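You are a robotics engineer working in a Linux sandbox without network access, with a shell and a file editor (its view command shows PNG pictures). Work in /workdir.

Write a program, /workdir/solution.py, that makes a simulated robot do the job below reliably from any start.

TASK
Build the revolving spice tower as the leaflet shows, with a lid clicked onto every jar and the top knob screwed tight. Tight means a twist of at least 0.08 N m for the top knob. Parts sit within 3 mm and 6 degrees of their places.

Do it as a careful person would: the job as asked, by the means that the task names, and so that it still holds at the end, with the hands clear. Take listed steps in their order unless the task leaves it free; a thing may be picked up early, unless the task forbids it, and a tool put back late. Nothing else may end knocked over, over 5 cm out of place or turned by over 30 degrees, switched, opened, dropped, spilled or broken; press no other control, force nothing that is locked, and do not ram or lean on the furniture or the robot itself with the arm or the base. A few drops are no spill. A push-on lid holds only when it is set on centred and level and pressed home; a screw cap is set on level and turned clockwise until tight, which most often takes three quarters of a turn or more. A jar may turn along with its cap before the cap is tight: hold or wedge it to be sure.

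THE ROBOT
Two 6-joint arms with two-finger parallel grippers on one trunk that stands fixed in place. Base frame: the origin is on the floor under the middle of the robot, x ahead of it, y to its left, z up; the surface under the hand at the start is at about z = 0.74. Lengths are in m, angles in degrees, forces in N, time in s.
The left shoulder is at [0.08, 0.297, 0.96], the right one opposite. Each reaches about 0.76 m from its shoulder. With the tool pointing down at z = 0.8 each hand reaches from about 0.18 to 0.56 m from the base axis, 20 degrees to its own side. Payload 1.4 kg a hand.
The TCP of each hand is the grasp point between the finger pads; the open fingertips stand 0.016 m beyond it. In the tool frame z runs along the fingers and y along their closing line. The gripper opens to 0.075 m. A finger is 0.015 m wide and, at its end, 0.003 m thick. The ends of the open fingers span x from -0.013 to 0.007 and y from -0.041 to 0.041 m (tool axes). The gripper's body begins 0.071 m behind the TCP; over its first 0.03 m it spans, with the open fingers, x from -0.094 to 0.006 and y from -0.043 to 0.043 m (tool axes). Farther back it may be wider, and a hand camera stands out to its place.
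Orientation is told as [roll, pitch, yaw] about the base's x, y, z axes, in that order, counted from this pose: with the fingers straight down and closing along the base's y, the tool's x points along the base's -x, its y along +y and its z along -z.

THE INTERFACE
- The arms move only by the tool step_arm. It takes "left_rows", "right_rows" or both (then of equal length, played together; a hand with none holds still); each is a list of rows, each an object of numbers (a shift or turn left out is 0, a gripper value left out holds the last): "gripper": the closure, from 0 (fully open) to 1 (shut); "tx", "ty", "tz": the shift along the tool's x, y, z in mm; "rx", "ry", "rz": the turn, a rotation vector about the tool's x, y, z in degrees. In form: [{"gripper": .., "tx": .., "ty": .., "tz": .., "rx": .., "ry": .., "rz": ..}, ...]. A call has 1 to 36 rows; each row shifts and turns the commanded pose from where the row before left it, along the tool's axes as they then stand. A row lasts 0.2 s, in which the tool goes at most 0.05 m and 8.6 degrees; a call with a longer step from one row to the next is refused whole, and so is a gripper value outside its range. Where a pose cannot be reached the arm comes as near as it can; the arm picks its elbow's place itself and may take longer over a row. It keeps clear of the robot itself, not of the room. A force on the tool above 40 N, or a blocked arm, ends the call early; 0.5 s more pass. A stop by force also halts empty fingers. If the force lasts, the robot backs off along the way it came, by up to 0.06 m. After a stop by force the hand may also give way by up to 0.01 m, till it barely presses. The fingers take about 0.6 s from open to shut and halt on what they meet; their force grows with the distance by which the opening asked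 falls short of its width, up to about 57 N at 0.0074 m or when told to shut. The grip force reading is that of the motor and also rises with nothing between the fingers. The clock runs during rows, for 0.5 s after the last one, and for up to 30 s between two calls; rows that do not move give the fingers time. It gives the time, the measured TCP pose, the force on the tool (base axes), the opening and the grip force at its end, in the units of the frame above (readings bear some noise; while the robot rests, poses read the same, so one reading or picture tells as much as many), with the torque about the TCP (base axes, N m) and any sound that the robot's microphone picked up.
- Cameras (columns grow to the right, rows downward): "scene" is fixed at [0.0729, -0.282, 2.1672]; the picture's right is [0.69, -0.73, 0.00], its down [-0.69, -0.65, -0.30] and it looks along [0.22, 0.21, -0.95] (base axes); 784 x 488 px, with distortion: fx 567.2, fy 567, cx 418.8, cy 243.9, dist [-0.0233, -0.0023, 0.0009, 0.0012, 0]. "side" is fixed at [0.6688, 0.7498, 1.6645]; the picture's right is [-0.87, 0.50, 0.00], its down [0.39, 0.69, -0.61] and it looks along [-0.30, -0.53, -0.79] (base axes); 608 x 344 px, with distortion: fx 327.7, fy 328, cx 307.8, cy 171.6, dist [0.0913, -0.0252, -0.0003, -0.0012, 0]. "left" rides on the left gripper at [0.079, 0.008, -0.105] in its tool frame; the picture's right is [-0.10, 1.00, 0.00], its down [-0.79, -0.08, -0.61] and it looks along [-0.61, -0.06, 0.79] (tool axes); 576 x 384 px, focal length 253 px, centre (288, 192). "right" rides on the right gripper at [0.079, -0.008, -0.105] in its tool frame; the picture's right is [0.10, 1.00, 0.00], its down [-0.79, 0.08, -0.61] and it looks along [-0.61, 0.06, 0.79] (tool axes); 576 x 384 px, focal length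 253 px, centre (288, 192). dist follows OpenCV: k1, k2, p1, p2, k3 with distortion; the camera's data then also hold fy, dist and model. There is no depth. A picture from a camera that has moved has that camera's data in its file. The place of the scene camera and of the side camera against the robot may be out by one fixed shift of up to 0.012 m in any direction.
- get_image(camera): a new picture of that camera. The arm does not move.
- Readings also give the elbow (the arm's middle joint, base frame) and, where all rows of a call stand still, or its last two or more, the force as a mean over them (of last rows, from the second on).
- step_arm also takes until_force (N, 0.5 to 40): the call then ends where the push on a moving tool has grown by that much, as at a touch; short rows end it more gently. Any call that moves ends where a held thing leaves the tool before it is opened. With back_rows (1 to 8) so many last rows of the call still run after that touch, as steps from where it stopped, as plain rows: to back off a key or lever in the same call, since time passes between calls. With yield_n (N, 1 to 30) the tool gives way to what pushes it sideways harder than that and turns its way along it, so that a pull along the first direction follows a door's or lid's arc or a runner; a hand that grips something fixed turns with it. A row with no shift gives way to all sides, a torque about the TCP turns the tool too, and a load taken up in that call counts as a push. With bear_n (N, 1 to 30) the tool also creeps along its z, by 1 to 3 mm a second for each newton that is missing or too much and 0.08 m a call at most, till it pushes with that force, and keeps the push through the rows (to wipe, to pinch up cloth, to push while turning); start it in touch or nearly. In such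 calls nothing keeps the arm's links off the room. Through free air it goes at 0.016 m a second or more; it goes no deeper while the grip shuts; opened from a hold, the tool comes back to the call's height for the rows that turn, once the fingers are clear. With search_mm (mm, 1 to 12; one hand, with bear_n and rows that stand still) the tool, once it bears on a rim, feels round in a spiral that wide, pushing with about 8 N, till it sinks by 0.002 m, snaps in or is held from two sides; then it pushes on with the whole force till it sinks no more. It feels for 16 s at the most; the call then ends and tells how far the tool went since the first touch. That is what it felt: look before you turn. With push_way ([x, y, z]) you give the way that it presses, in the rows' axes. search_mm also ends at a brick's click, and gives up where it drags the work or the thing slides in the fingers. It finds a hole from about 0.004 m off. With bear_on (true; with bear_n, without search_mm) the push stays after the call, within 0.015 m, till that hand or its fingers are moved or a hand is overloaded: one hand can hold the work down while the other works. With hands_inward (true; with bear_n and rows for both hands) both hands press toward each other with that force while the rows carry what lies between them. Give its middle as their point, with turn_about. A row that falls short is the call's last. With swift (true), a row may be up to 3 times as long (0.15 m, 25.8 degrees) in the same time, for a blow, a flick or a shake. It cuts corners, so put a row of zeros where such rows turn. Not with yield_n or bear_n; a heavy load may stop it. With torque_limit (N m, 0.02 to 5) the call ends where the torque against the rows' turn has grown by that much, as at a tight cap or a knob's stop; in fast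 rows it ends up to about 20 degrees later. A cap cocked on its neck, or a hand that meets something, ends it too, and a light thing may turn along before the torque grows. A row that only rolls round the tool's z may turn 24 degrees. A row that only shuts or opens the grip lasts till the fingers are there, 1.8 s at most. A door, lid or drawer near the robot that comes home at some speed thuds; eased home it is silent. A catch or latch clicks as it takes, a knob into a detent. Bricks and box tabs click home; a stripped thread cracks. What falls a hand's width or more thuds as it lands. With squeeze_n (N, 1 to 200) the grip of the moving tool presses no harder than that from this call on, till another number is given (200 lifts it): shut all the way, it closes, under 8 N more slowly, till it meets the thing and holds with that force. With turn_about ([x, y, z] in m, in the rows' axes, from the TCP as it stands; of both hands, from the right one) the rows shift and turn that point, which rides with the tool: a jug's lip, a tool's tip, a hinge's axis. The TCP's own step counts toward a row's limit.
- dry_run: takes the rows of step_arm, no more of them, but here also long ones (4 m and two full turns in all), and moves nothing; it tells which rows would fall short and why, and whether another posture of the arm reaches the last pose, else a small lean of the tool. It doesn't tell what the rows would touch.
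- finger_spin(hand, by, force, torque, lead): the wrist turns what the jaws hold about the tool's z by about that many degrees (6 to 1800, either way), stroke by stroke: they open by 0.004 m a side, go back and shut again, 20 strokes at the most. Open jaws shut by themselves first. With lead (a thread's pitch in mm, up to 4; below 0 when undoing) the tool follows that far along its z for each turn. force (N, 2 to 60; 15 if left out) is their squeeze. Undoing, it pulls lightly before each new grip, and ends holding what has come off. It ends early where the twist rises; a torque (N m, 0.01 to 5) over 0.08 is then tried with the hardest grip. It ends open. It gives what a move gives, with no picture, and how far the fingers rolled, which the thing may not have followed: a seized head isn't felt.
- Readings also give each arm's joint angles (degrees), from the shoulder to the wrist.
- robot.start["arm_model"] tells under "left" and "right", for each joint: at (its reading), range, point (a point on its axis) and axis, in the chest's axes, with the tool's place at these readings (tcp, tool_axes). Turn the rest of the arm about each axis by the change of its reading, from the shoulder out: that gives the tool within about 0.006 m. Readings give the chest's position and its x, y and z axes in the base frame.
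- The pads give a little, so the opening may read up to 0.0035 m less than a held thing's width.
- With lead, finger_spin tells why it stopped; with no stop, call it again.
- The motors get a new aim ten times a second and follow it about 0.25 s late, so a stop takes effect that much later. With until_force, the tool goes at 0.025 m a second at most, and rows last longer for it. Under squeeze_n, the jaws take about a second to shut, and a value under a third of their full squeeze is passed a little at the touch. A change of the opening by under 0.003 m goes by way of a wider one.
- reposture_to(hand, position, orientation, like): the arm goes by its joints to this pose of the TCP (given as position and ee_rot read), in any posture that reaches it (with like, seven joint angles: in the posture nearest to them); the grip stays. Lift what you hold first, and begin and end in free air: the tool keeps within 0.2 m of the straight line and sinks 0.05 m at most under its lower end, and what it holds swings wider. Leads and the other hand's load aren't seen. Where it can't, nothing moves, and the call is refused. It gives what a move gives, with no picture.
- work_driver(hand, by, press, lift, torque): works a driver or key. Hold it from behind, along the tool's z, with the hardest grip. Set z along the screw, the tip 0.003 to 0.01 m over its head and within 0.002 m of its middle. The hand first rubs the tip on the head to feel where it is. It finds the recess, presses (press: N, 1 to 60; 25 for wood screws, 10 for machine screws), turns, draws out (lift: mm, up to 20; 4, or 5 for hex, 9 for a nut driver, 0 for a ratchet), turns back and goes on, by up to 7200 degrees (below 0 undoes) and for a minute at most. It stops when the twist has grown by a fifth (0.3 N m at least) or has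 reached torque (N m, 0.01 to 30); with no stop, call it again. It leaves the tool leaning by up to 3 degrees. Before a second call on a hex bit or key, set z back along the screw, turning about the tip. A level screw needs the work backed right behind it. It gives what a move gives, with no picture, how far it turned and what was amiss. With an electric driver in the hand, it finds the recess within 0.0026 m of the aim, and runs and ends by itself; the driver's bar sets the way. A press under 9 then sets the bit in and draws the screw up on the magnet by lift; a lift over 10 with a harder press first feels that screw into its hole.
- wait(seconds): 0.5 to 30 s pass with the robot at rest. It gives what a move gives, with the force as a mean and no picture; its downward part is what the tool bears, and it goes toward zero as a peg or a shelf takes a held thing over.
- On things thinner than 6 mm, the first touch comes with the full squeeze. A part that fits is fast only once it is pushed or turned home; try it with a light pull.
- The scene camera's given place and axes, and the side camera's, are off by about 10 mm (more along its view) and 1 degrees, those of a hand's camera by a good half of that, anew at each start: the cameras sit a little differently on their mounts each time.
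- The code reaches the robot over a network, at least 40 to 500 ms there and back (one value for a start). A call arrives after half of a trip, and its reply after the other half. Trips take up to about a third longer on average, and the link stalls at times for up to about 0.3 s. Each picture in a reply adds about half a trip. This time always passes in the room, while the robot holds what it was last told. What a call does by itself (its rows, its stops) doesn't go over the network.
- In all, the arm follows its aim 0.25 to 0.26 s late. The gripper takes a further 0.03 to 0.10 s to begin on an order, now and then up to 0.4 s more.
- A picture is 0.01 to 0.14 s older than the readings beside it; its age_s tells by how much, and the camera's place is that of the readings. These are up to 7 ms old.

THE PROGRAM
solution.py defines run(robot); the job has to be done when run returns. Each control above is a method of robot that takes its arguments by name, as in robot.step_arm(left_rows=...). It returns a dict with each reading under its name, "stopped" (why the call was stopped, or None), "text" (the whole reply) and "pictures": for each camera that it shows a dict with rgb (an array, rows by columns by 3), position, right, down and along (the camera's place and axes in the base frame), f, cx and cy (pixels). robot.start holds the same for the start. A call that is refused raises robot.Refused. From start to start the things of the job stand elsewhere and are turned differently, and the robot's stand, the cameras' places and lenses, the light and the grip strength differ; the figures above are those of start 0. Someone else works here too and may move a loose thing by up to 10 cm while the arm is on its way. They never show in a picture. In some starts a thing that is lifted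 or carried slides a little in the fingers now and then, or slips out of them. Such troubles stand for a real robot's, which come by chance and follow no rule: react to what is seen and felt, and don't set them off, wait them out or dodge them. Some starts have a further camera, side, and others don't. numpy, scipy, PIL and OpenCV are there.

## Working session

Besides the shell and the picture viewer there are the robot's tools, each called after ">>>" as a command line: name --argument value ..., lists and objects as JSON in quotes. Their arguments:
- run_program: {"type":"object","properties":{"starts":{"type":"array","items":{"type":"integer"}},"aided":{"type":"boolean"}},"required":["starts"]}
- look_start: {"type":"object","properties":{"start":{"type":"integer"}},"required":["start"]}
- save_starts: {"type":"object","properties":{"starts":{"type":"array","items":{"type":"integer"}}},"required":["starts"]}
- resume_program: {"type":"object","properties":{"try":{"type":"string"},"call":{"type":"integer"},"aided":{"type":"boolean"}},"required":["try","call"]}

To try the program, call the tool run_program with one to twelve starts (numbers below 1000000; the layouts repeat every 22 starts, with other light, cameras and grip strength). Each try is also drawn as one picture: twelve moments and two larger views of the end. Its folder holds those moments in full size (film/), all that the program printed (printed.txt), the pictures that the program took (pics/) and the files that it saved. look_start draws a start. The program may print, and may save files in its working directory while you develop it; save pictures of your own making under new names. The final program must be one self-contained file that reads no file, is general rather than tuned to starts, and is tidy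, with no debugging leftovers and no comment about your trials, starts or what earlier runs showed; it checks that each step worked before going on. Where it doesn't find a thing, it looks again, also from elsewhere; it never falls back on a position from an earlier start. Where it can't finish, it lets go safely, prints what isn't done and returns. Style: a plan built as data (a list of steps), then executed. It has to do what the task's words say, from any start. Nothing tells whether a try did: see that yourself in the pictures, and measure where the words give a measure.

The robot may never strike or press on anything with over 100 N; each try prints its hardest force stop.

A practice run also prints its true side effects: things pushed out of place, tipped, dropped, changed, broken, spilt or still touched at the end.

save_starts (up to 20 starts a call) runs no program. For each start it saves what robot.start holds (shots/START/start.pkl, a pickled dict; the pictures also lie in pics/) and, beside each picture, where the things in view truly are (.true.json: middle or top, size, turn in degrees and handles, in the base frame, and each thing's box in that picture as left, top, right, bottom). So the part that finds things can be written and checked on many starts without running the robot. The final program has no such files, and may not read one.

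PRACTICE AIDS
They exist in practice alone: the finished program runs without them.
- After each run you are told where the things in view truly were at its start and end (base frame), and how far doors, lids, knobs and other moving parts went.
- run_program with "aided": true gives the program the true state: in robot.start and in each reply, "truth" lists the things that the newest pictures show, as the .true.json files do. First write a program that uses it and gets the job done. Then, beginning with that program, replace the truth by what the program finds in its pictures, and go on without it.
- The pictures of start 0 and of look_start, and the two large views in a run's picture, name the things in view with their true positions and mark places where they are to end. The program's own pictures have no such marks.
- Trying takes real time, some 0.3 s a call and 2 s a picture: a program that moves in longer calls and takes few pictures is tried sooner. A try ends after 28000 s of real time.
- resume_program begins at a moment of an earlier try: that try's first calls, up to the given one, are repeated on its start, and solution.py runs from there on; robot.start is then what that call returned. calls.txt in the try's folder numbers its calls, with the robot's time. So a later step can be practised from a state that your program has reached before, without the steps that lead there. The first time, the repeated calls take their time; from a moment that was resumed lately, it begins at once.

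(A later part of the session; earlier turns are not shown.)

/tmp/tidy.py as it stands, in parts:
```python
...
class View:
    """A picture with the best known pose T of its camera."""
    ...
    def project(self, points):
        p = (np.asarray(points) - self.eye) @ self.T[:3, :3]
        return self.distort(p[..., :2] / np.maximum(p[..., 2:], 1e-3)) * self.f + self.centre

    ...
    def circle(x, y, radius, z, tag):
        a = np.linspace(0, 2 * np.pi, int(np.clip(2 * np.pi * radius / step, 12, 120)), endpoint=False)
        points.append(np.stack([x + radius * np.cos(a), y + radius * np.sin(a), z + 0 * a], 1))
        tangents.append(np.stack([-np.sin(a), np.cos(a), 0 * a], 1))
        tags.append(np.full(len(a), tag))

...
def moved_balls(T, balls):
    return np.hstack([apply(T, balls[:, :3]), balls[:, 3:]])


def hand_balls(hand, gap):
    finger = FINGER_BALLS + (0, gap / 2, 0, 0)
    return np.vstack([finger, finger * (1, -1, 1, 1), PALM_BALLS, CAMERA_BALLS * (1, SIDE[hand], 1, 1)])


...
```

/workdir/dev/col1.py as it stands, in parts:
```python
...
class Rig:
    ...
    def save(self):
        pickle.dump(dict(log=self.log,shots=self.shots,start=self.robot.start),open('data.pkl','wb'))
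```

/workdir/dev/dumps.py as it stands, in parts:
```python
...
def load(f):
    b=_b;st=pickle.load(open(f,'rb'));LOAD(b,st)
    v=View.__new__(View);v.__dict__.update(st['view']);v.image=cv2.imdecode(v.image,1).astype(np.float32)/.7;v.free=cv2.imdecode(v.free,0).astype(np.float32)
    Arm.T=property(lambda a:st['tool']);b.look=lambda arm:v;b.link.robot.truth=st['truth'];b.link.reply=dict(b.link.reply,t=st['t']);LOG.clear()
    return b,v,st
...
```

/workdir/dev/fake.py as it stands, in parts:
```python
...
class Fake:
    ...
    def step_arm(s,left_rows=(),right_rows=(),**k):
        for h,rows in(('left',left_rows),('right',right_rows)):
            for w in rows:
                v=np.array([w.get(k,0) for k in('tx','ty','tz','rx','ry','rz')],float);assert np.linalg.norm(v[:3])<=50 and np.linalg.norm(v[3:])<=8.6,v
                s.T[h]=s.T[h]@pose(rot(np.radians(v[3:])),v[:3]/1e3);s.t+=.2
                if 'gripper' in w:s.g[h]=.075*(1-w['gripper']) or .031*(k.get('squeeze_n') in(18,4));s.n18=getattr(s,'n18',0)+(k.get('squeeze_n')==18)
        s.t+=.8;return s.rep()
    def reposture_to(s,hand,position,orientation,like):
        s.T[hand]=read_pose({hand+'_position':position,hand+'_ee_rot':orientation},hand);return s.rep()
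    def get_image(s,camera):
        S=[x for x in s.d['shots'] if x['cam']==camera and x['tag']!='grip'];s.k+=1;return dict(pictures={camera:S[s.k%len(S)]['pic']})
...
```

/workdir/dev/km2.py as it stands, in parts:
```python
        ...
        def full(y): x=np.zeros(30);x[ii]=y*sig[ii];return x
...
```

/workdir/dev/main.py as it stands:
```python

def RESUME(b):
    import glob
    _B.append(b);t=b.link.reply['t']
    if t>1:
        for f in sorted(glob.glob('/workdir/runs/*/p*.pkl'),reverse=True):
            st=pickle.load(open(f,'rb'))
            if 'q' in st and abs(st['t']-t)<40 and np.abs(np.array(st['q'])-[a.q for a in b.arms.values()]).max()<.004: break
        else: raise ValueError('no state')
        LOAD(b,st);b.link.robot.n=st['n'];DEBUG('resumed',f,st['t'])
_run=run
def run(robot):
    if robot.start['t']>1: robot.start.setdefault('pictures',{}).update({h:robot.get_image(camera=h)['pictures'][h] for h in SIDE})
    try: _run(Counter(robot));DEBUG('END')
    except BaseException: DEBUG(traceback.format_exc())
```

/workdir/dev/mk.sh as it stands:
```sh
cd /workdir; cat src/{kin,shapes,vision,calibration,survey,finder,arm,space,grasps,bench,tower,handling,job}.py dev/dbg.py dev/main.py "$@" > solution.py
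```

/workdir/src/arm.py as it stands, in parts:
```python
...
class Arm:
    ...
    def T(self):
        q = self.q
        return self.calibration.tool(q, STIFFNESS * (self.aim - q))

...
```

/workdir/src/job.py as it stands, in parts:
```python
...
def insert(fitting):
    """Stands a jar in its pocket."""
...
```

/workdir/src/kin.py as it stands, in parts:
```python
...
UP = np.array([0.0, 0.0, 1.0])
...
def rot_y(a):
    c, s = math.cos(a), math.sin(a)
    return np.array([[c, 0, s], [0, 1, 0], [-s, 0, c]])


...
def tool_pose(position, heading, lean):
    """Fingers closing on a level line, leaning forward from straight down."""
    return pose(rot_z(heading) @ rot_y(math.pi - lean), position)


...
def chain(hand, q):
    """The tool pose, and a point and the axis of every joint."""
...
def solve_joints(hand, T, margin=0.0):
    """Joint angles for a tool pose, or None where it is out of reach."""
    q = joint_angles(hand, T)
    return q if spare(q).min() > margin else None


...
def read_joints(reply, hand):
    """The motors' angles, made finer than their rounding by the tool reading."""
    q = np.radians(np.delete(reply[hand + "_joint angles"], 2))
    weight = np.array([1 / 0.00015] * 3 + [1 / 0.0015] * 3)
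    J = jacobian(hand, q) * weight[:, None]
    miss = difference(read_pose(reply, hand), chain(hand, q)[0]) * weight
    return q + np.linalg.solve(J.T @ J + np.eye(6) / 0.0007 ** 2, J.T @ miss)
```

```bash
cd /workdir; cat src/kin.py; cat src/calibration.py
```

```text
"""Builds the revolving spice tower.

The arms first look the bench over, calibrate themselves on what they see and find the parts. Then the steps of
PLAN, at the end of this file, are executed in their order. Each part is looked at before it is gripped, while it
is held and after it is let go; a lid counts as on once it has clicked, and the knob once it resists a twist.
"""

import collections
import contextlib
import copy
import functools
import itertools
import math

import cv2
import numpy as np
from scipy.sparse.csgraph import dijkstra
from scipy.spatial.transform import Rotation

# ---------------------------------------------------------------- geometry

UP = np.array([0.0, 0.0, 1.0])
SIDE = {"left": 1.0, "right": -1.0}
UPPER_ARM, FOREARM, FOREARM_KINK = 0.264, math.hypot(0.245, 0.06), math.atan2(0.06, 0.245)
SHOULDER_OUT, WRIST_LINK, HAND_LENGTH, HAND_OFFSET = 0.02, 0.0741, 0.1662, 0.044
JOINT_LOW = np.radians([-148, -88, 26, -88, 2, -118])
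JOINT_HIGH = np.radians([173, 118, 175, 88, 178, 118])


def unit(v):
    v = np.asarray(v, float)
    return v / (np.sqrt((v * v).sum(-1, keepdims=True)) + 1e-12)


def grid(*axes):
    """All combinations of the values on the axes, one to a row."""
    return np.stack(np.meshgrid(*axes, indexing="ij"), -1).reshape(-1, len(axes))


def rot(vector):
    return cv2.Rodrigues(np.asarray(vector, float))[0]


def rotvec(matrix):
    return Rotation.from_matrix(matrix).as_rotvec()


def rot_x(a):
    c, s = math.cos(a), math.sin(a)
    return np.array([[1, 0, 0], [0, c, -s], [0, s, c]])


def rot_y(a):
    c, s = math.cos(a), math.sin(a)
    return np.array([[c, 0, s], [0, 1, 0], [-s, 0, c]])


def rot_z(a):
    c, s = math.cos(a), math.sin(a)
    return np.array([[c, -s, 0], [s, c, 0], [0, 0, 1]])


def pose(rotation=None, position=(0, 0, 0)):
    out = np.eye(4)
    if rotation is not None:
        out[:3, :3] = rotation
    out[:3, 3] = position
    return out


def inverse(T):
    return pose(T[:3, :3].T, -T[:3, :3].T @ T[:3, 3])


def apply(T, points):
    return np.asarray(points) @ T[:3, :3].T + T[:3, 3]


def shifted(T, shift):
    return pose(T[:3, :3], T[:3, 3] + shift)


def nudged(T, twist):
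    """T shifted, and turned about its own origin, along the base axes."""
    return pose(rot(twist[3:]) @ T[:3, :3], T[:3, 3] + twist[:3])


def turned(T, point, turn):
    """T turned by a rotation vector about a point."""
    return shifted(pose(rot(turn)) @ shifted(T, -point), point)


def wrapped(angle):
    return (angle + math.pi) % (2 * math.pi) - math.pi


def difference(A, B):
    """The twist that nudges B onto A."""
    return np.r_[A[:3, 3] - B[:3, 3], rotvec(A[:3, :3] @ B[:3, :3].T)]


def tool_pose(position, heading, lean):
    """Fingers closing on a level line, leaning forward from straight down."""
    return pose(rot_z(heading) @ rot_y(math.pi - lean), position)


def shoulder(hand):
    return np.array([0.06, 0.3 * SIDE[hand], 0.96])


def bearing(hand, position):
    d = np.asarray(position)[:2] - shoulder(hand)[:2]
    return math.atan2(d[1], d[0])


def chain(hand, q):
    """The tool pose, and a point and the axis of every joint."""
    s = SIDE[hand]
    R1 = rot_z(-s * q[0])
    p1 = shoulder(hand)
    p2 = p1 + SHOULDER_OUT * R1[:, 0]
    a = q[1] + q[2] - FOREARM_KINK
    p3 = p2 + UPPER_ARM * (math.sin(q[1]) * R1[:, 0] + math.cos(q[1]) * UP)
    p4 = p3 + FOREARM * (math.sin(a) * R1[:, 0] + math.cos(a) * UP)
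    R4 = R1 @ rot_y(q[1] + q[2] + q[3])
    p5 = p4 + WRIST_LINK * R4[:, 2]
    R5 = R4 @ rot_x(-s * (q[4] - math.pi / 2))
    R6 = R5 @ rot_z(-s * q[5])
    tool = pose(R6, p5 + HAND_LENGTH * R6[:, 2] + HAND_OFFSET * R6[:, 0])
    axes = [-s * UP, R1[:, 1], R1[:, 1], R1[:, 1], -s * R4[:, 0], -s * R5[:, 2]]
    return tool, np.array([p1, p2, p3, p4, p5, p5]), np.array(axes)


def jacobian(hand, q):
    tool, points, axes = chain(hand, q)
    return np.vstack([np.cross(axes, tool[:3, 3] - points).T, axes.T])


def joint_angles(hand, T):
    """The joint angles for a tool pose, or for an array of them, whatever the joints' ranges."""
    s = SIDE[hand]
    x_axis, y_axis, z_axis, position = np.moveaxis(T[..., :3, :], (-1, -2), (0, 1))
    x, y, z = position - HAND_LENGTH * z_axis - HAND_OFFSET * x_axis
    x, y, z = (value - origin for value, origin in zip((x, y, z), shoulder(hand)))
    azimuth = np.arctan2(y, x)
    cos, sin = np.cos(azimuth), np.sin(azimuth)
    x_aside, y_aside, z_aside = (cos * axis[1] - sin * axis[0] for axis in (x_axis, y_axis, z_axis))
    pitch = np.arctan2(cos * z_axis[0] + sin * z_axis[1], z_axis[2]) % (2 * np.pi)
    out, up = np.hypot(x, y) - SHOULDER_OUT - WRIST_LINK * np.sin(pitch), z - WRIST_LINK * np.cos(pitch)
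    cos_elbow = (out * out + up * up - UPPER_ARM ** 2 - FOREARM ** 2) / (2 * UPPER_ARM * FOREARM)
    elbow = np.arccos(np.clip(cos_elbow, -1, 1)) - (cos_elbow > 1)
    lift = np.arctan2(out, up) - np.arctan2(FOREARM * np.sin(elbow), UPPER_ARM + FOREARM * cos_elbow)
    elbow = elbow + FOREARM_KINK
    swing, roll = np.pi / 2 + s * np.arcsin(np.clip(z_aside, -1, 1)), -s * np.arctan2(x_aside, y_aside)
    return np.stack([-s * azimuth, lift, elbow, pitch - lift - elbow, swing, roll], -1)


def spare(q):
    """How far each joint is from the nearer end of its range."""
    return np.minimum(q - JOINT_LOW, JOINT_HIGH - q)


def solve_joints(hand, T, margin=0.0):
    """Joint angles for a tool pose, or None where it is out of reach."""
    q = joint_angles(hand, T)
    return q if spare(q).min() > margin else None


def read_pose(reply, hand):
    turn = Rotation.from_euler("xyz", reply[hand + "_ee_rot"], degrees=True).as_matrix()
    return pose(turn @ rot_y(math.pi), reply[hand + "_position"])


def read_joints(reply, hand):
    """The motors' angles, made finer than their rounding by the tool reading."""
    q = np.radians(np.delete(reply[hand + "_joint angles"], 2))
    weight = np.array([1 / 0.00015] * 3 + [1 / 0.0015] * 3)
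    J = jacobian(hand, q) * weight[:, None]
    miss = difference(read_pose(reply, hand), chain(hand, q)[0]) * weight
    return q + np.linalg.solve(J.T @ J + np.eye(6) / 0.0007 ** 2, J.T @ miss)

# ---------------------------------------------------------------- where a hand truly is

STIFFNESS = np.array([80.0, 80, 80, 10, 10, 10])
LINK_MASS = np.array([1.2, 0.85, 0.45, 1.0]) * np.array(
    [[1, 1, 1, 1], [1, 1, 1, 1], [0, 1, 1, 1], [0, 0, 1, 1], [0, 0, 0, 1], [0, 0, 0, 1]])
FULL_GAP, PAD = 0.075, np.array([0, 0, 0.009])

# Edges of the open left gripper that its camera sees: both ends, in mm along the tool's axes.
FINGER_EDGES = MM * np.array([
    (5.7, -39.6, 15.9, 5.5, -38.5, 15.9), (5.6, -44.5, -7.9, 5.7, -40.6, 13.6),
    (5.6, -62.4, -52.0, 5.8, -47.2, -16.3), (5.6, -62.8, -59.2, 5.5, -62.9, -55.1),
    (-41.0, -62.1, -61.3, 3.2, -62.2, -61.3), (-8.9, -37.3, 12.4, -43.4, -39.4, -24.8),
    (2.5, -38.0, 17.1, -4.7, -37.6, 16.0), (5.5, 38.5, 16.0, 5.8, 39.6, 15.9),
    (5.6, 40.7, 13.4, 5.6, 44.4, -6.9), (5.7, 46.5, -14.6, 5.6, 59.8, -46.0),
    (4.2, 62.0, -50.9, 3.8, 62.3, -65.4), (-0.6, 63.0, -68.1, -38.5, 63.1, -68.0),
    (-42.8, 39.3, -24.5, -8.4, 37.3, 12.7), (-3.6, 37.6, 16.3, 2.7, 37.9, 17.0),
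    (6.2, 7.5, -63.1, 6.2, 20.7, -63.1), (1.7, 2.2, -68.0, 1.9, 2.0, -64.1),
    (-1.5, -20.4, -69.5, -1.4, -4.1, -69.6)]).reshape(-1, 2, 3)
FINGER_CORNERS = MM * np.array([(6, 0, 17), (6, 4, 17), (-8, 0, 14), (-8, 4, 14), (6, 26, -52),
                                (6, 26, -70), (6, 0, -70), (-90, 0, -70), (-90, 26, -70)])
PALM_CORNERS = MM * np.array([(7, 63, -62), (7, -63, -62), (7, 63, -130), (7, -63, -130)])


def gravity(hand, q):
    """The torque of the arm's own weight on each joint."""
    tool, points, axes = chain(hand, q)
    centres = np.vstack([(points[1:4] + points[2:5]) / 2, points[4] + tool[:3, :3] @ (0.015, 0, 0.05)])
    levers = LINK_MASS @ centres - LINK_MASS.sum(1)[:, None] * points
    return 9.81 * (levers[:, 0] * axes[:, 1] - levers[:, 1] * axes[:, 0])


class Calibration:
    """How an arm differs from its readings: joint zeros, sag, play, the shoulder's seat, the tool's length.

    The seat is told from where it would make the tool's place read true in the middle of the arm's range.
    """

    USUAL = np.r_[np.radians([0, .2, 0, 0, 0, 0, 0, .055, .015, .2, .82, .32, .17, .04, .02, .1, .08, .12]),
                  -.0008, 0, .0015, 0, -.016, 0, .0006, 0, -.0012]
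    SPREAD = np.r_[np.radians([.5, .35, .3, 3, 1.5, 3, .01, .02, .02, .07, .12, .2, .05, .03, .03, .05, .05, .08]),
                   .0015, .0015, .0015, .003, .006, .0001, .0005, .0005, .001]

    def __init__(self, hand, mount):
        self.hand, self.mount = hand, mount
        self.values = self.USUAL.copy()
        self.middle = tool_pose((0.4, 0.3 * SIDE[hand], 0.97), 0, 0)
        self.seat = functools.lru_cache(64)(self.seat)

    def seat(self, *values):
        values, q = np.array(values), joint_angles(self.hand, self.middle)
        turn, place = rot(values[21:24]), apply(chain(self.hand, q + self.bend(q, 0.0, values))[0], values[24:])
        return pose(turn, values[18:21] + self.middle[:3, 3] - turn @ place)

    def bend(self, q, drive, values):
        torque = gravity(self.hand, q) - drive
        return values[:6] + values[6:12] * torque + values[12:18] * np.tanh(torque / 0.3)

    def tool(self, q, drive=0.0, values=None):
        """The true tool pose at the motor angles q, where the motors pull with drive beyond the arm's weight."""
        values = self.values if values is None else values
        bent = q + self.bend(q, drive, values)
        return self.seat(*values) @ chain(self.hand, bent)[0] @ pose(None, values[24:])

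    def joints(self, T, margin=0.0):
        """The motor angles that put the true tool at T, or None."""
        bent = solve_joints(self.hand, inverse(self.seat(*self.values)) @ T @ pose(None, -self.values[24:]), -0.1)
        if bent is None:
            return None
        q = bent - self.bend(bent - self.values[:6], 0.0, self.values)
        return q if min(spare(q).min(), spare(bent).min()) > margin else None

    def fit_mount(self, views):
        """Places the camera on the hand by the outline of the open fingers."""
        view = copy.copy(views[0])
        view.image = 100 * np.log(np.mean([v.image for v in views], 0) + 15)
        view.T = self.mount
        ends = FINGER_EDGES * (1, SIDE[self.hand], 1)
        counts = np.clip(np.linalg.norm(view.project(ends[:, 1]) - view.project(ends[:, 0]), axis=1) / 5, 2, 10)
        points = np.vstack([np.linspace(a, b, int(n)) for (a, b), n in zip(ends, counts)])
        tangents = np.repeat(unit(ends[:, 1] - ends[:, 0]) * SIDE[self.hand], counts.astype(int), 0)
        normals = view.normals(points, tangents)[1]
        grey, shift = view.image @ GREY, np.zeros(3)
        for step, count, width in ((0.002, 14, 5), (0.0007, 4, 2.5)):
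            shifts = shift + grid(*[np.arange(-count, count + 1) * step] * 3)
            uv = view.project(points - shifts[:, None])
            rise = sample(grey, uv + width * normals) - sample(grey, uv - width * normals)
            shift = shifts[rise.clip(-30, 40).mean(1).argmax()]
        view.T = shifted(self.mount, shift)
        view.image = np.mean([v.image for v in views], 0)
        prior = 1 / np.array([0.01] * 3 + [0.008] * 3) ** 2
        for reach in (7, 7, 5, 5, 4, 3, 3, 3):
            uv, normals = view.normals(points, tangents)
            offset, contrast = find_edges(view, uv, normals, np.full(len(uv), RIM), -GREY, reach)
            weight = view.shows(uv) * (contrast > 8) / (1 + (4 * offset / reach) ** 2) / 0.3 ** 2
            slope = view.slopes(points, normals)
            J = -np.c_[slope, np.cross(points - view.eye, slope)]
            view.T = nudged(view.T, np.linalg.solve(J.T * weight @ J + np.diag(prior),
                                                    J.T * weight @ offset - prior * difference(view.T, self.mount)))
        self.mount = view.T

    def cover_hand(self, view, gap):
        tool = view.T @ inverse(self.mount)
        for side in (-1, 1):
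            view.cover(apply(tool, (FINGER_CORNERS + (0, gap / 2, 0)) * (1, side, 1)))
        view.cover(apply(tool, PALM_CORNERS))
```

```bash
cd /workdir; cp solution.py old/solution_tidy032.py; ls -d runs/*start179; ls runs/*start179/p*.pkl | xargs -n1 basename | tr '\n' ' '; cat dev/fake.py; cat src/shapes.py
```

```text
runs/029_start179
p01.pkl p02.pkl p03.pkl p04.pkl p05.pkl p06.pkl p07.pkl p08.pkl p09.pkl p10.pkl p11.pkl p12.pkl p13.pkl p14.pkl p15.pkl p16.pkl p17.pkl p18.pkl p19.pkl p19_.pkl p20.pkl p21.pkl # runs solution.py offline against a perfect kinematic robot with recorded pictures: catches slips of the pen
import sys,pickle,os;sys.path[:0]=['/workdir/dev'];os.makedirs('/tmp/fk',exist_ok=True);os.chdir('/tmp/fk');open('log.txt','w')
exec(compile(open('/workdir/solution.py').read(),'/workdir/solution.py','exec'))
class Fake:
    class Refused(Exception): pass
    def __init__(s):
        s.d=pickle.load(open('/workdir/runs/005_start22/data.pkl','rb'));s.start=s.d['start'];s.T={h:read_pose(s.start,h) for h in SIDE};s.g={h:.075 for h in SIDE};s.t=0;s.k=0
    def rep(s):
        r=dict(t=s.t,stopped=None,text='t:')
        for h,T in s.T.items():
            r[h+'_position']=T[:3,3];r[h+'_ee_rot']=Rotation.from_matrix(T[:3,:3]@rot_y(math.pi)).as_euler('xyz',degrees=True);r[h+'_joint angles']=np.insert(np.degrees(solve_joints(h,T,-1)),2,0)
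            r[h+'_finger_gap']=s.g[h];r[h+'_finger_force']=0;r[h+'_force']=[0,0,0];r[h+'_moment']=[0,0,.4*(getattr(s,'n18',0)>16)]
        return r
    def step_arm(s,left_rows=(),right_rows=(),**k):
        for h,rows in(('left',left_rows),('right',right_rows)):
            for w in rows:
                v=np.array([w.get(k,0) for k in('tx','ty','tz','rx','ry','rz')],float);assert np.linalg.norm(v[:3])<=50 and np.linalg.norm(v[3:])<=8.6,v
                s.T[h]=s.T[h]@pose(rot(np.radians(v[3:])),v[:3]/1e3);s.t+=.2
                if 'gripper' in w:s.g[h]=.075*(1-w['gripper']) or .031*(k.get('squeeze_n') in(18,4));s.n18=getattr(s,'n18',0)+(k.get('squeeze_n')==18)
        s.t+=.8;return s.rep()
    def reposture_to(s,hand,position,orientation,like):
        s.T[hand]=read_pose({hand+'_position':position,hand+'_ee_rot':orientation},hand);return s.rep()
    def get_image(s,camera):
        S=[x for x in s.d['shots'] if x['cam']==camera and x['tag']!='grip'];s.k+=1;return dict(pictures={camera:S[s.k%len(S)]['pic']})
if __name__=='__main__':
    def survey(b):
        import glob
        LOAD(b,pickle.load(open((glob.glob(f'/workdir/runs/{sys.argv[1]}/survey.pkl')+[f'/workdir/runs/{sys.argv[1]}/{(sys.argv[2:] or ["p01"])[0]}.pkl'])[0],'rb')))
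        for a in b.arms.values(): b.link.robot.r.T[a.hand]=a.command
        b.link.reply=b.link.robot.r.rep()
    Bench.search=lambda *a:0;Bench.survey=survey;sight=lambda *a:None;match=lambda p,v,o,s=np.zeros((1,3)):.8-np.abs(s).sum(1)
    Lag.at=lambda s,q,w:np.zeros(6);holds=lambda a:True;SNAP=lambda *a:0;Link.clicked=True;Tower.see=lambda s,*a,**k:True
    Arm.gap=property(lambda a:a.width if a.held else a.link.reply[a.hand+'_finger_gap'])
    np.ptp=lambda a:0;DUMPING=False
    t0=time.time();run(Fake());print(open('log.txt').read(),'real',time.time()-t0)

# ---------------------------------------------------------------- the parts

TABLE_Z, MAT_Z = 0.74, 0.749
MM = 0.001
GREY = np.array([1, 1, 1], np.float32) / 3
TINTS = {"brown": (0.5, -0.8, -0.2), "cream": (0.3, 0.4, 0.3), "glass": (0.2, 0.3, 0.5),
         "red": (0.7, -0.7, 0), "yellow": (0.2, 0.6, -0.7), "mat": (-0.7, 0, 0.7), "dark": -GREY}


class Shape:
    """A kind of part as upright tubes (x, y, outer radius, inner radius, bottom, top), given in mm.

    tint is the mix of red, green and blue in which it stands out; it has its colour up to the height
    painted. glints are the rings (radius, height) that shine on a clear part.
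    """

    def __init__(self, name, colour, count, tubes, glints=(), painted=1000):
        self.name, self.colour, self.count = name, colour, count
        self.tint = np.array(TINTS[colour], np.float32)
        self.tubes, self.glints, self.painted = np.array(tubes) * MM, np.array(glints) * MM, painted * MM
        self.radius = self.tubes[:, 2].max()
        self.height = self.tubes[:, 5].max()
        self.base, self.crown = self.tubes[0, 2], self.tubes[self.tubes[:, 5].argmax(), 2]
        self.flip = pose(rot_y(math.pi), UP * self.height)
        self.pockets = self.tubes[np.abs(self.tubes[:, :2]).sum(1) > 0]

    def dulled(self, shaded=False):
        """The shape as it is judged from close by: without glints, and in the shade without its colour."""
        shape = copy.copy(self)
        shape.glints, shape.painted = (), 0 if shaded else self.painted
        return shape


def pockets(at, outer, inner, bottom, top):
    return [(at * x, at * y, outer, inner, bottom, top) for x, y in ((1, 0), (0, 1), (-1, 0), (0, -1))]


FOOT = Shape("foot", "brown", 1, [(0, 0, 70, 0, 4.3, 8), (0, 0, 5.5, 0, 18, 168), (0, 0, 3, 0, 168, 178)], painted=9)
LARGE_CAROUSEL = Shape("large carousel", "brown", 1,
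                       [(0, 0, 73, 0, 0.6, 3.7), (0, 0, 12, 5.8, 3.7, 30)] + pockets(46, 25.7, 22.7, 3.8, 15))
SMALL_CAROUSEL = Shape("small carousel", "cream", 1,
                       [(0, 0, 65, 0, 2, 3.7), (0, 0, 12, 5.9, 3.7, 62)] + pockets(42, 21.7, 18.7, 3.7, 15), painted=0)
LARGE_JAR = Shape("large jar", "glass", 4, [(0, 0, 22, 0, 1.3, 46.5), (0, 0, 20, 18.2, 46.5, 55)],
                  glints=[(19.1, 55), (20.8, 46.6)], painted=0)
SMALL_JAR = Shape("small jar", "glass", 4, [(0, 0, 18, 0, 1.3, 37.5), (0, 0, 16, 14.2, 37.5, 46)],
                  glints=[(15.1, 46), (16.8, 37.6)], painted=0)
LARGE_LID = Shape("red lid", "red", 4, [(0, 0, 23, 0, 1.1, 12.5)])
SMALL_LID = Shape("yellow lid", "yellow", 4, [(0, 0, 19, 0, 1.1, 12.5)])
SPACER = Shape("spacer tube", "cream", 1, [(0, 0, 11, 6.2, 1.3, 55)], painted=0)
KNOB = Shape("top knob", "brown", 1, [(0, 0, 10, 0, 0, 16), (0, 0, 16.3, 0, 16, 26.6)], painted=0)
SHAPES = [FOOT, LARGE_CAROUSEL, SMALL_CAROUSEL, LARGE_LID, SMALL_LID, KNOB, SPACER, LARGE_JAR, SMALL_JAR]


class Part:
    """A part and its best known pose; the origin is the middle of its underside.

    rivals are other poses that a close view has yet to rule out. Once the part is built in, seat is its pose
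    on the tower's foot; fast tells that it has clicked on or is tight.
    """

    def __init__(self, shape, T):
        self.shape, self.T, self.rivals = shape, T, []
        self.seat, self.fast = None, False

    @property
    def place(self):
        return self.T[:3, 3]

    @property
    def axis(self):
        return self.T[:3, 2]

    @property
    def middle(self):
        return self.place + self.axis * self.shape.height / 2

    @property
    def top(self):
        return self.place + self.axis * self.shape.height

    @property
    def upside_down(self):
        return self.axis[2] < -0.7

    def readings(self):
        """The poses that the part may be taken to have: either end of a lying tube may be its top."""
        ends = 2 if self.shape is SPACER and self.axis[2] < 0.7 else 1
        return [self.T, self.T @ self.shape.flip][:ends]

    def edges(self, view):
        return outline(self.shape, self.T, view) + (self.shape.tint,)

    def in_sight(self, view):
        ring = self.middle + self.shape.radius * np.array([(1, 0, 0), (-1, 0, 0), (0, 1, 0), (0, -1, 0)])
        return view.shows(view.project(np.vstack([ring, self.place, self.middle]))).any()
```

```bash
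cd /workdir; cat > solution.py <<'E'
def run(robot):
    s=robot.start
    print(s['t'], s['left_joint angles'], s['left_position'], s['left_ee_rot'], s['left_finger_gap'], s['right_joint angles'])
    robot.get_image(camera='scene')
E
```

```text
(no output)
```

>>> resume_program --try "032_start223" --call 652

```text
start 223: the program ran to its end; ended at 1558 s after 1 calls; force stops 0; side effects: sp small lid2 is still touched; picture: runs/033_start223/film.png
truly, at the start (base frame, m): spice tower foot middle [0.44, 0.04, 0.838], turned -90.0 degrees; large carousel middle [0.478, 0.225, 0.764], turned -90.0 degrees; large spice jar middle [0.214, 0.055, 0.767], turned 84.0 degrees; large spice jar middle [0.226, 0.2, 0.767], turned 85.0 degrees; large spice jar middle [0.238, 0.287, 0.772], turned -128.0 degrees; large spice jar middle [0.342, 0.214, 0.776], turned -27.0 degrees; small carousel middle [0.478, -0.145, 0.78], turned -90.0 degrees; small spice jar middle [0.23, -0.081, 0.763], turned 168.0 degrees; small spice jar middle [0.317, 0.079, 0.772], turned 81.0 degrees; small spice jar middle [0.311, -0.403, 0.763], turned 0.0 degrees; small spice jar middle [0.503, -0.266, 0.772], turned -83.0 degrees; spacer tube middle [0.232, -0.14, 0.767], turned -151.0 degrees; large spice jar lid middle [0.639, 0.318, 0.746], turned -28.0 degrees; large spice jar lid middle [0.225, 0.377, 0.746], turned 43.0 degrees; large spice jar lid middle [0.457, 0.502, 0.746], turned -61.0 degrees; large spice jar lid middle [0.495, 0.368, 0.755], turned -145.0 degrees
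truly, at the end (base frame, m): spice tower foot middle [0.441, 0.04, 0.838], turned -90.0 degrees; large carousel middle [0.441, 0.04, 0.782], turned 7.0 degrees; large spice jar middle [0.404, 0.069, 0.798], turned -93.0 degrees; large spice jar middle [0.412, 0.004, 0.798], turned 54.0 degrees; large spice jar middle [0.47, 0.076, 0.798], turned -16.0 degrees; large spice jar middle [0.476, 0.012, 0.798], turned 57.0 degrees; small carousel middle [0.441, 0.04, 0.883], turned 145.0 degrees; small spice jar middle [0.453, -0.003, 0.883], turned -170.0 degrees; small spice jar middle [0.403, 0.039, 0.884], turned 70.0 degrees; small spice jar middle [0.434, 0.081, 0.879], turned -173.0 degrees; spacer tube middle [0.441, 0.04, 0.824], turned -131.0 degrees; large spice jar lid middle [0.47, 0.076, 0.825], turned -156.0 degrees; large spice jar lid middle [0.412, 0.004, 0.825], turned 20.0 degrees; large spice jar lid middle [0.404, 0.069, 0.825], turned -130.0 degrees; large spice jar lid middle [0.476, 0.012, 0.825], turned -10.0 degrees; small spice jar lid middle [0.483, 0.047, 0.901], turned 166.0 degrees
1557.6 [64.6, 54.5, 0.0, 70.9, 12.1, 88.2, 0.9] [0.3112, -0.2437, 0.8129] [-2.6, -42.4, -63.5] 0.0371 [-76.8, -0.4, 0.0, 99.7, 71.2, 89.5, -1.9]
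```

```bash
cd /workdir; cat src/kin.py > solution.py; cat >> solution.py <<'E'

import pickle
def run(robot):
    s=robot.start; out=[]
    print(s['t'], s['right_joint angles'], s['right_position'], s['right_force'])
    def shot(r,c):
        out.append((c,read_joints(r,'right'),robot.get_image(camera=c)['pictures'][c]))
    def to(hand,T):
        q=solve_joints(hand,T,-.05)
        if q is None: print('no ik'); return None
        try: return robot.reposture_to(hand=hand,position=T[:3,3].tolist(),orientation=Rotation.from_matrix(T[:3,:3]@rot_y(math.pi)).as_euler('xyz',degrees=True).tolist(),like=np.insert(np.degrees(q),2,0).tolist())
        except robot.Refused as e: print('refused',e)
    shot(s,'scene')
    for p,h,l in (((0.26,0.2,0.98),-60,45),((0.45,0.22,1.06),-110,25)):
        r=to('left',tool_pose(p,math.radians(h),math.radians(l)))
        if r: shot(r,'left')
    to('left',tool_pose((0.25,0.35,1.1),0,0))
    q=read_joints(s,'right'); T=chain('right',q)[0]
    robot.step_arm(right_rows=[dict(zip(('tx','ty','tz'),(T[:3,:3].T@UP*25).tolist()))]*6)
    for qq in ((0,20,90,70,30,0),(0,20,90,70,150,0),(0,20,90,20,90,90)):
        to('right',chain('right',np.radians(qq))[0])
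        r=to('left',tool_pose((0.36,-0.03,1.06),math.radians(-80),math.radians(45)))
        if r: shot(r,'left'); shot(r,'scene')
    pickle.dump(out,open('probe.pkl','wb'))
E
```

```text
(no output)
```

>>> resume_program --try "032_start223" --call 628

```text
start 223: the program ran to its end; ended at 1516 s after 14 calls; force stops 0; side effects: sp small lid2 is still touched; picture: runs/034_start223/film.png
truly, at the start (base frame, m): spice tower foot middle [0.44, 0.04, 0.838], turned -90.0 degrees; large carousel middle [0.478, 0.225, 0.764], turned -90.0 degrees; large spice jar middle [0.214, 0.055, 0.767], turned 84.0 degrees; large spice jar middle [0.226, 0.2, 0.767], turned 85.0 degrees; large spice jar middle [0.238, 0.287, 0.772], turned -128.0 degrees; large spice jar middle [0.342, 0.214, 0.776], turned -27.0 degrees; small carousel middle [0.478, -0.145, 0.78], turned -90.0 degrees; small spice jar middle [0.23, -0.081, 0.763], turned 168.0 degrees; small spice jar middle [0.317, 0.079, 0.772], turned 81.0 degrees; small spice jar middle [0.311, -0.403, 0.763], turned 0.0 degrees; small spice jar middle [0.503, -0.266, 0.772], turned -83.0 degrees; spacer tube middle [0.232, -0.14, 0.767], turned -151.0 degrees; large spice jar lid middle [0.639, 0.318, 0.746], turned -28.0 degrees; large spice jar lid middle [0.225, 0.377, 0.746], turned 43.0 degrees; large spice jar lid middle [0.457, 0.502, 0.746], turned -61.0 degrees; large spice jar lid middle [0.495, 0.368, 0.755], turned -145.0 degrees
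truly, at the end (base frame, m): spice tower foot middle [0.44, 0.04, 0.838], turned -90.0 degrees; large carousel middle [0.44, 0.04, 0.782], turned 7.0 degrees; large spice jar middle [0.404, 0.069, 0.798], turned -93.0 degrees; large spice jar middle [0.411, 0.004, 0.798], turned 54.0 degrees; large spice jar middle [0.469, 0.076, 0.798], turned -16.0 degrees; large spice jar middle [0.476, 0.012, 0.798], turned 57.0 degrees; small carousel middle [0.441, 0.04, 0.883], turned 120.0 degrees; small spice jar middle [0.404, 0.055, 0.883], turned 30.0 degrees; small spice jar middle [0.451, 0.081, 0.879], turned 162.0 degrees; spacer tube middle [0.44, 0.041, 0.825], turned -135.0 degrees; large spice jar lid middle [0.469, 0.076, 0.825], turned -156.0 degrees; large spice jar lid middle [0.411, 0.004, 0.825], turned 20.0 degrees; large spice jar lid middle [0.404, 0.069, 0.825], turned -130.0 degrees; large spice jar lid middle [0.476, 0.012, 0.825], turned -10.0 degrees; small spice jar lid middle [0.481, 0.03, 0.901], turned 141.0 degrees; small spice jar lid middle [0.429, 0.0, 0.901], turned 86.0 degrees
1504.3 [44.0, 49.7, 0.0, 89.6, 67.5, 107.9, -37.2] [0.3247, -0.1502, 0.7998] [-2.7, -3.5, 7.2]
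no ik
no ik
refused it found no way there; nothing moved
refused it found no way there; nothing moved
refused it found no way there; nothing moved
```

```bash
cd /workdir; bash dev/mk.sh; ls runs/034_start223/pics; cat > /tmp/ov.py <<'E'
import pickle,sys
exec(open('/workdir/solution.py').read())
out=pickle.load(open(sys.argv[1],'rb')); ims=[]
for c,q,pic in out:
    v=View(c,pic); print(c,np.degrees(q))
    T,pts,ax=chain('right',q)
    balls=np.vstack([moved_balls(T,hand_balls('right',.037)),np.hstack([np.linspace(pts[2],pts[3],6),np.full((6,1),.042)])])
    s=6 if c=='scene' else 2
    im=cv2.resize(np.uint8(255*(np.asarray(pic['rgb'])/255.)**.55),None,fx=s,fy=s,interpolation=cv2.INTER_CUBIC)
    for b in balls[balls[:,3]>.03]:
        w=v.project(b[None,:3])[0]*s; r=b[3]*pic['f']/np.linalg.norm(b[:3]-v.eye)*s
        cv2.circle(im,(int(w[0]),int(w[1])),int(r),(0,255,0),1)
    w=(v.project(pts[4:5])[0]*s).astype(int)
    im=np.pad(im,((400,400),(400,400),(0,0)))[w[1]:w[1]+800,w[0]:w[0]+800]
    if im.shape[:2]==(800,800): ims.append(im)
Image.fromarray(np.hstack(ims[:3])).save('/tmp/m.png')
E
python3 /tmp/ov.py runs/034_start223/probe.pkl
```

```text
687_scene.json
687_scene.png
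689_left.json
689_left.png
695_left.json
695_left.png
696_scene.json
696_scene.png
699_left.json
699_left.png
700_scene.json
700_scene.png
scene [ 44.03  49.7   89.59  67.48 107.88 -37.19]
left [ 44.18  49.74  89.6   66.87 107.9  -37.21]
left [  0.07  20.91  89.4   69.7  149.5   -0.1 ]
scene [  0.07  20.91  89.4   69.7  149.5   -0.1 ]
left [  0.09  20.9   89.4   69.7  149.5   -0.11]
scene [  0.09  20.9   89.4   69.7  149.5   -0.11]
```

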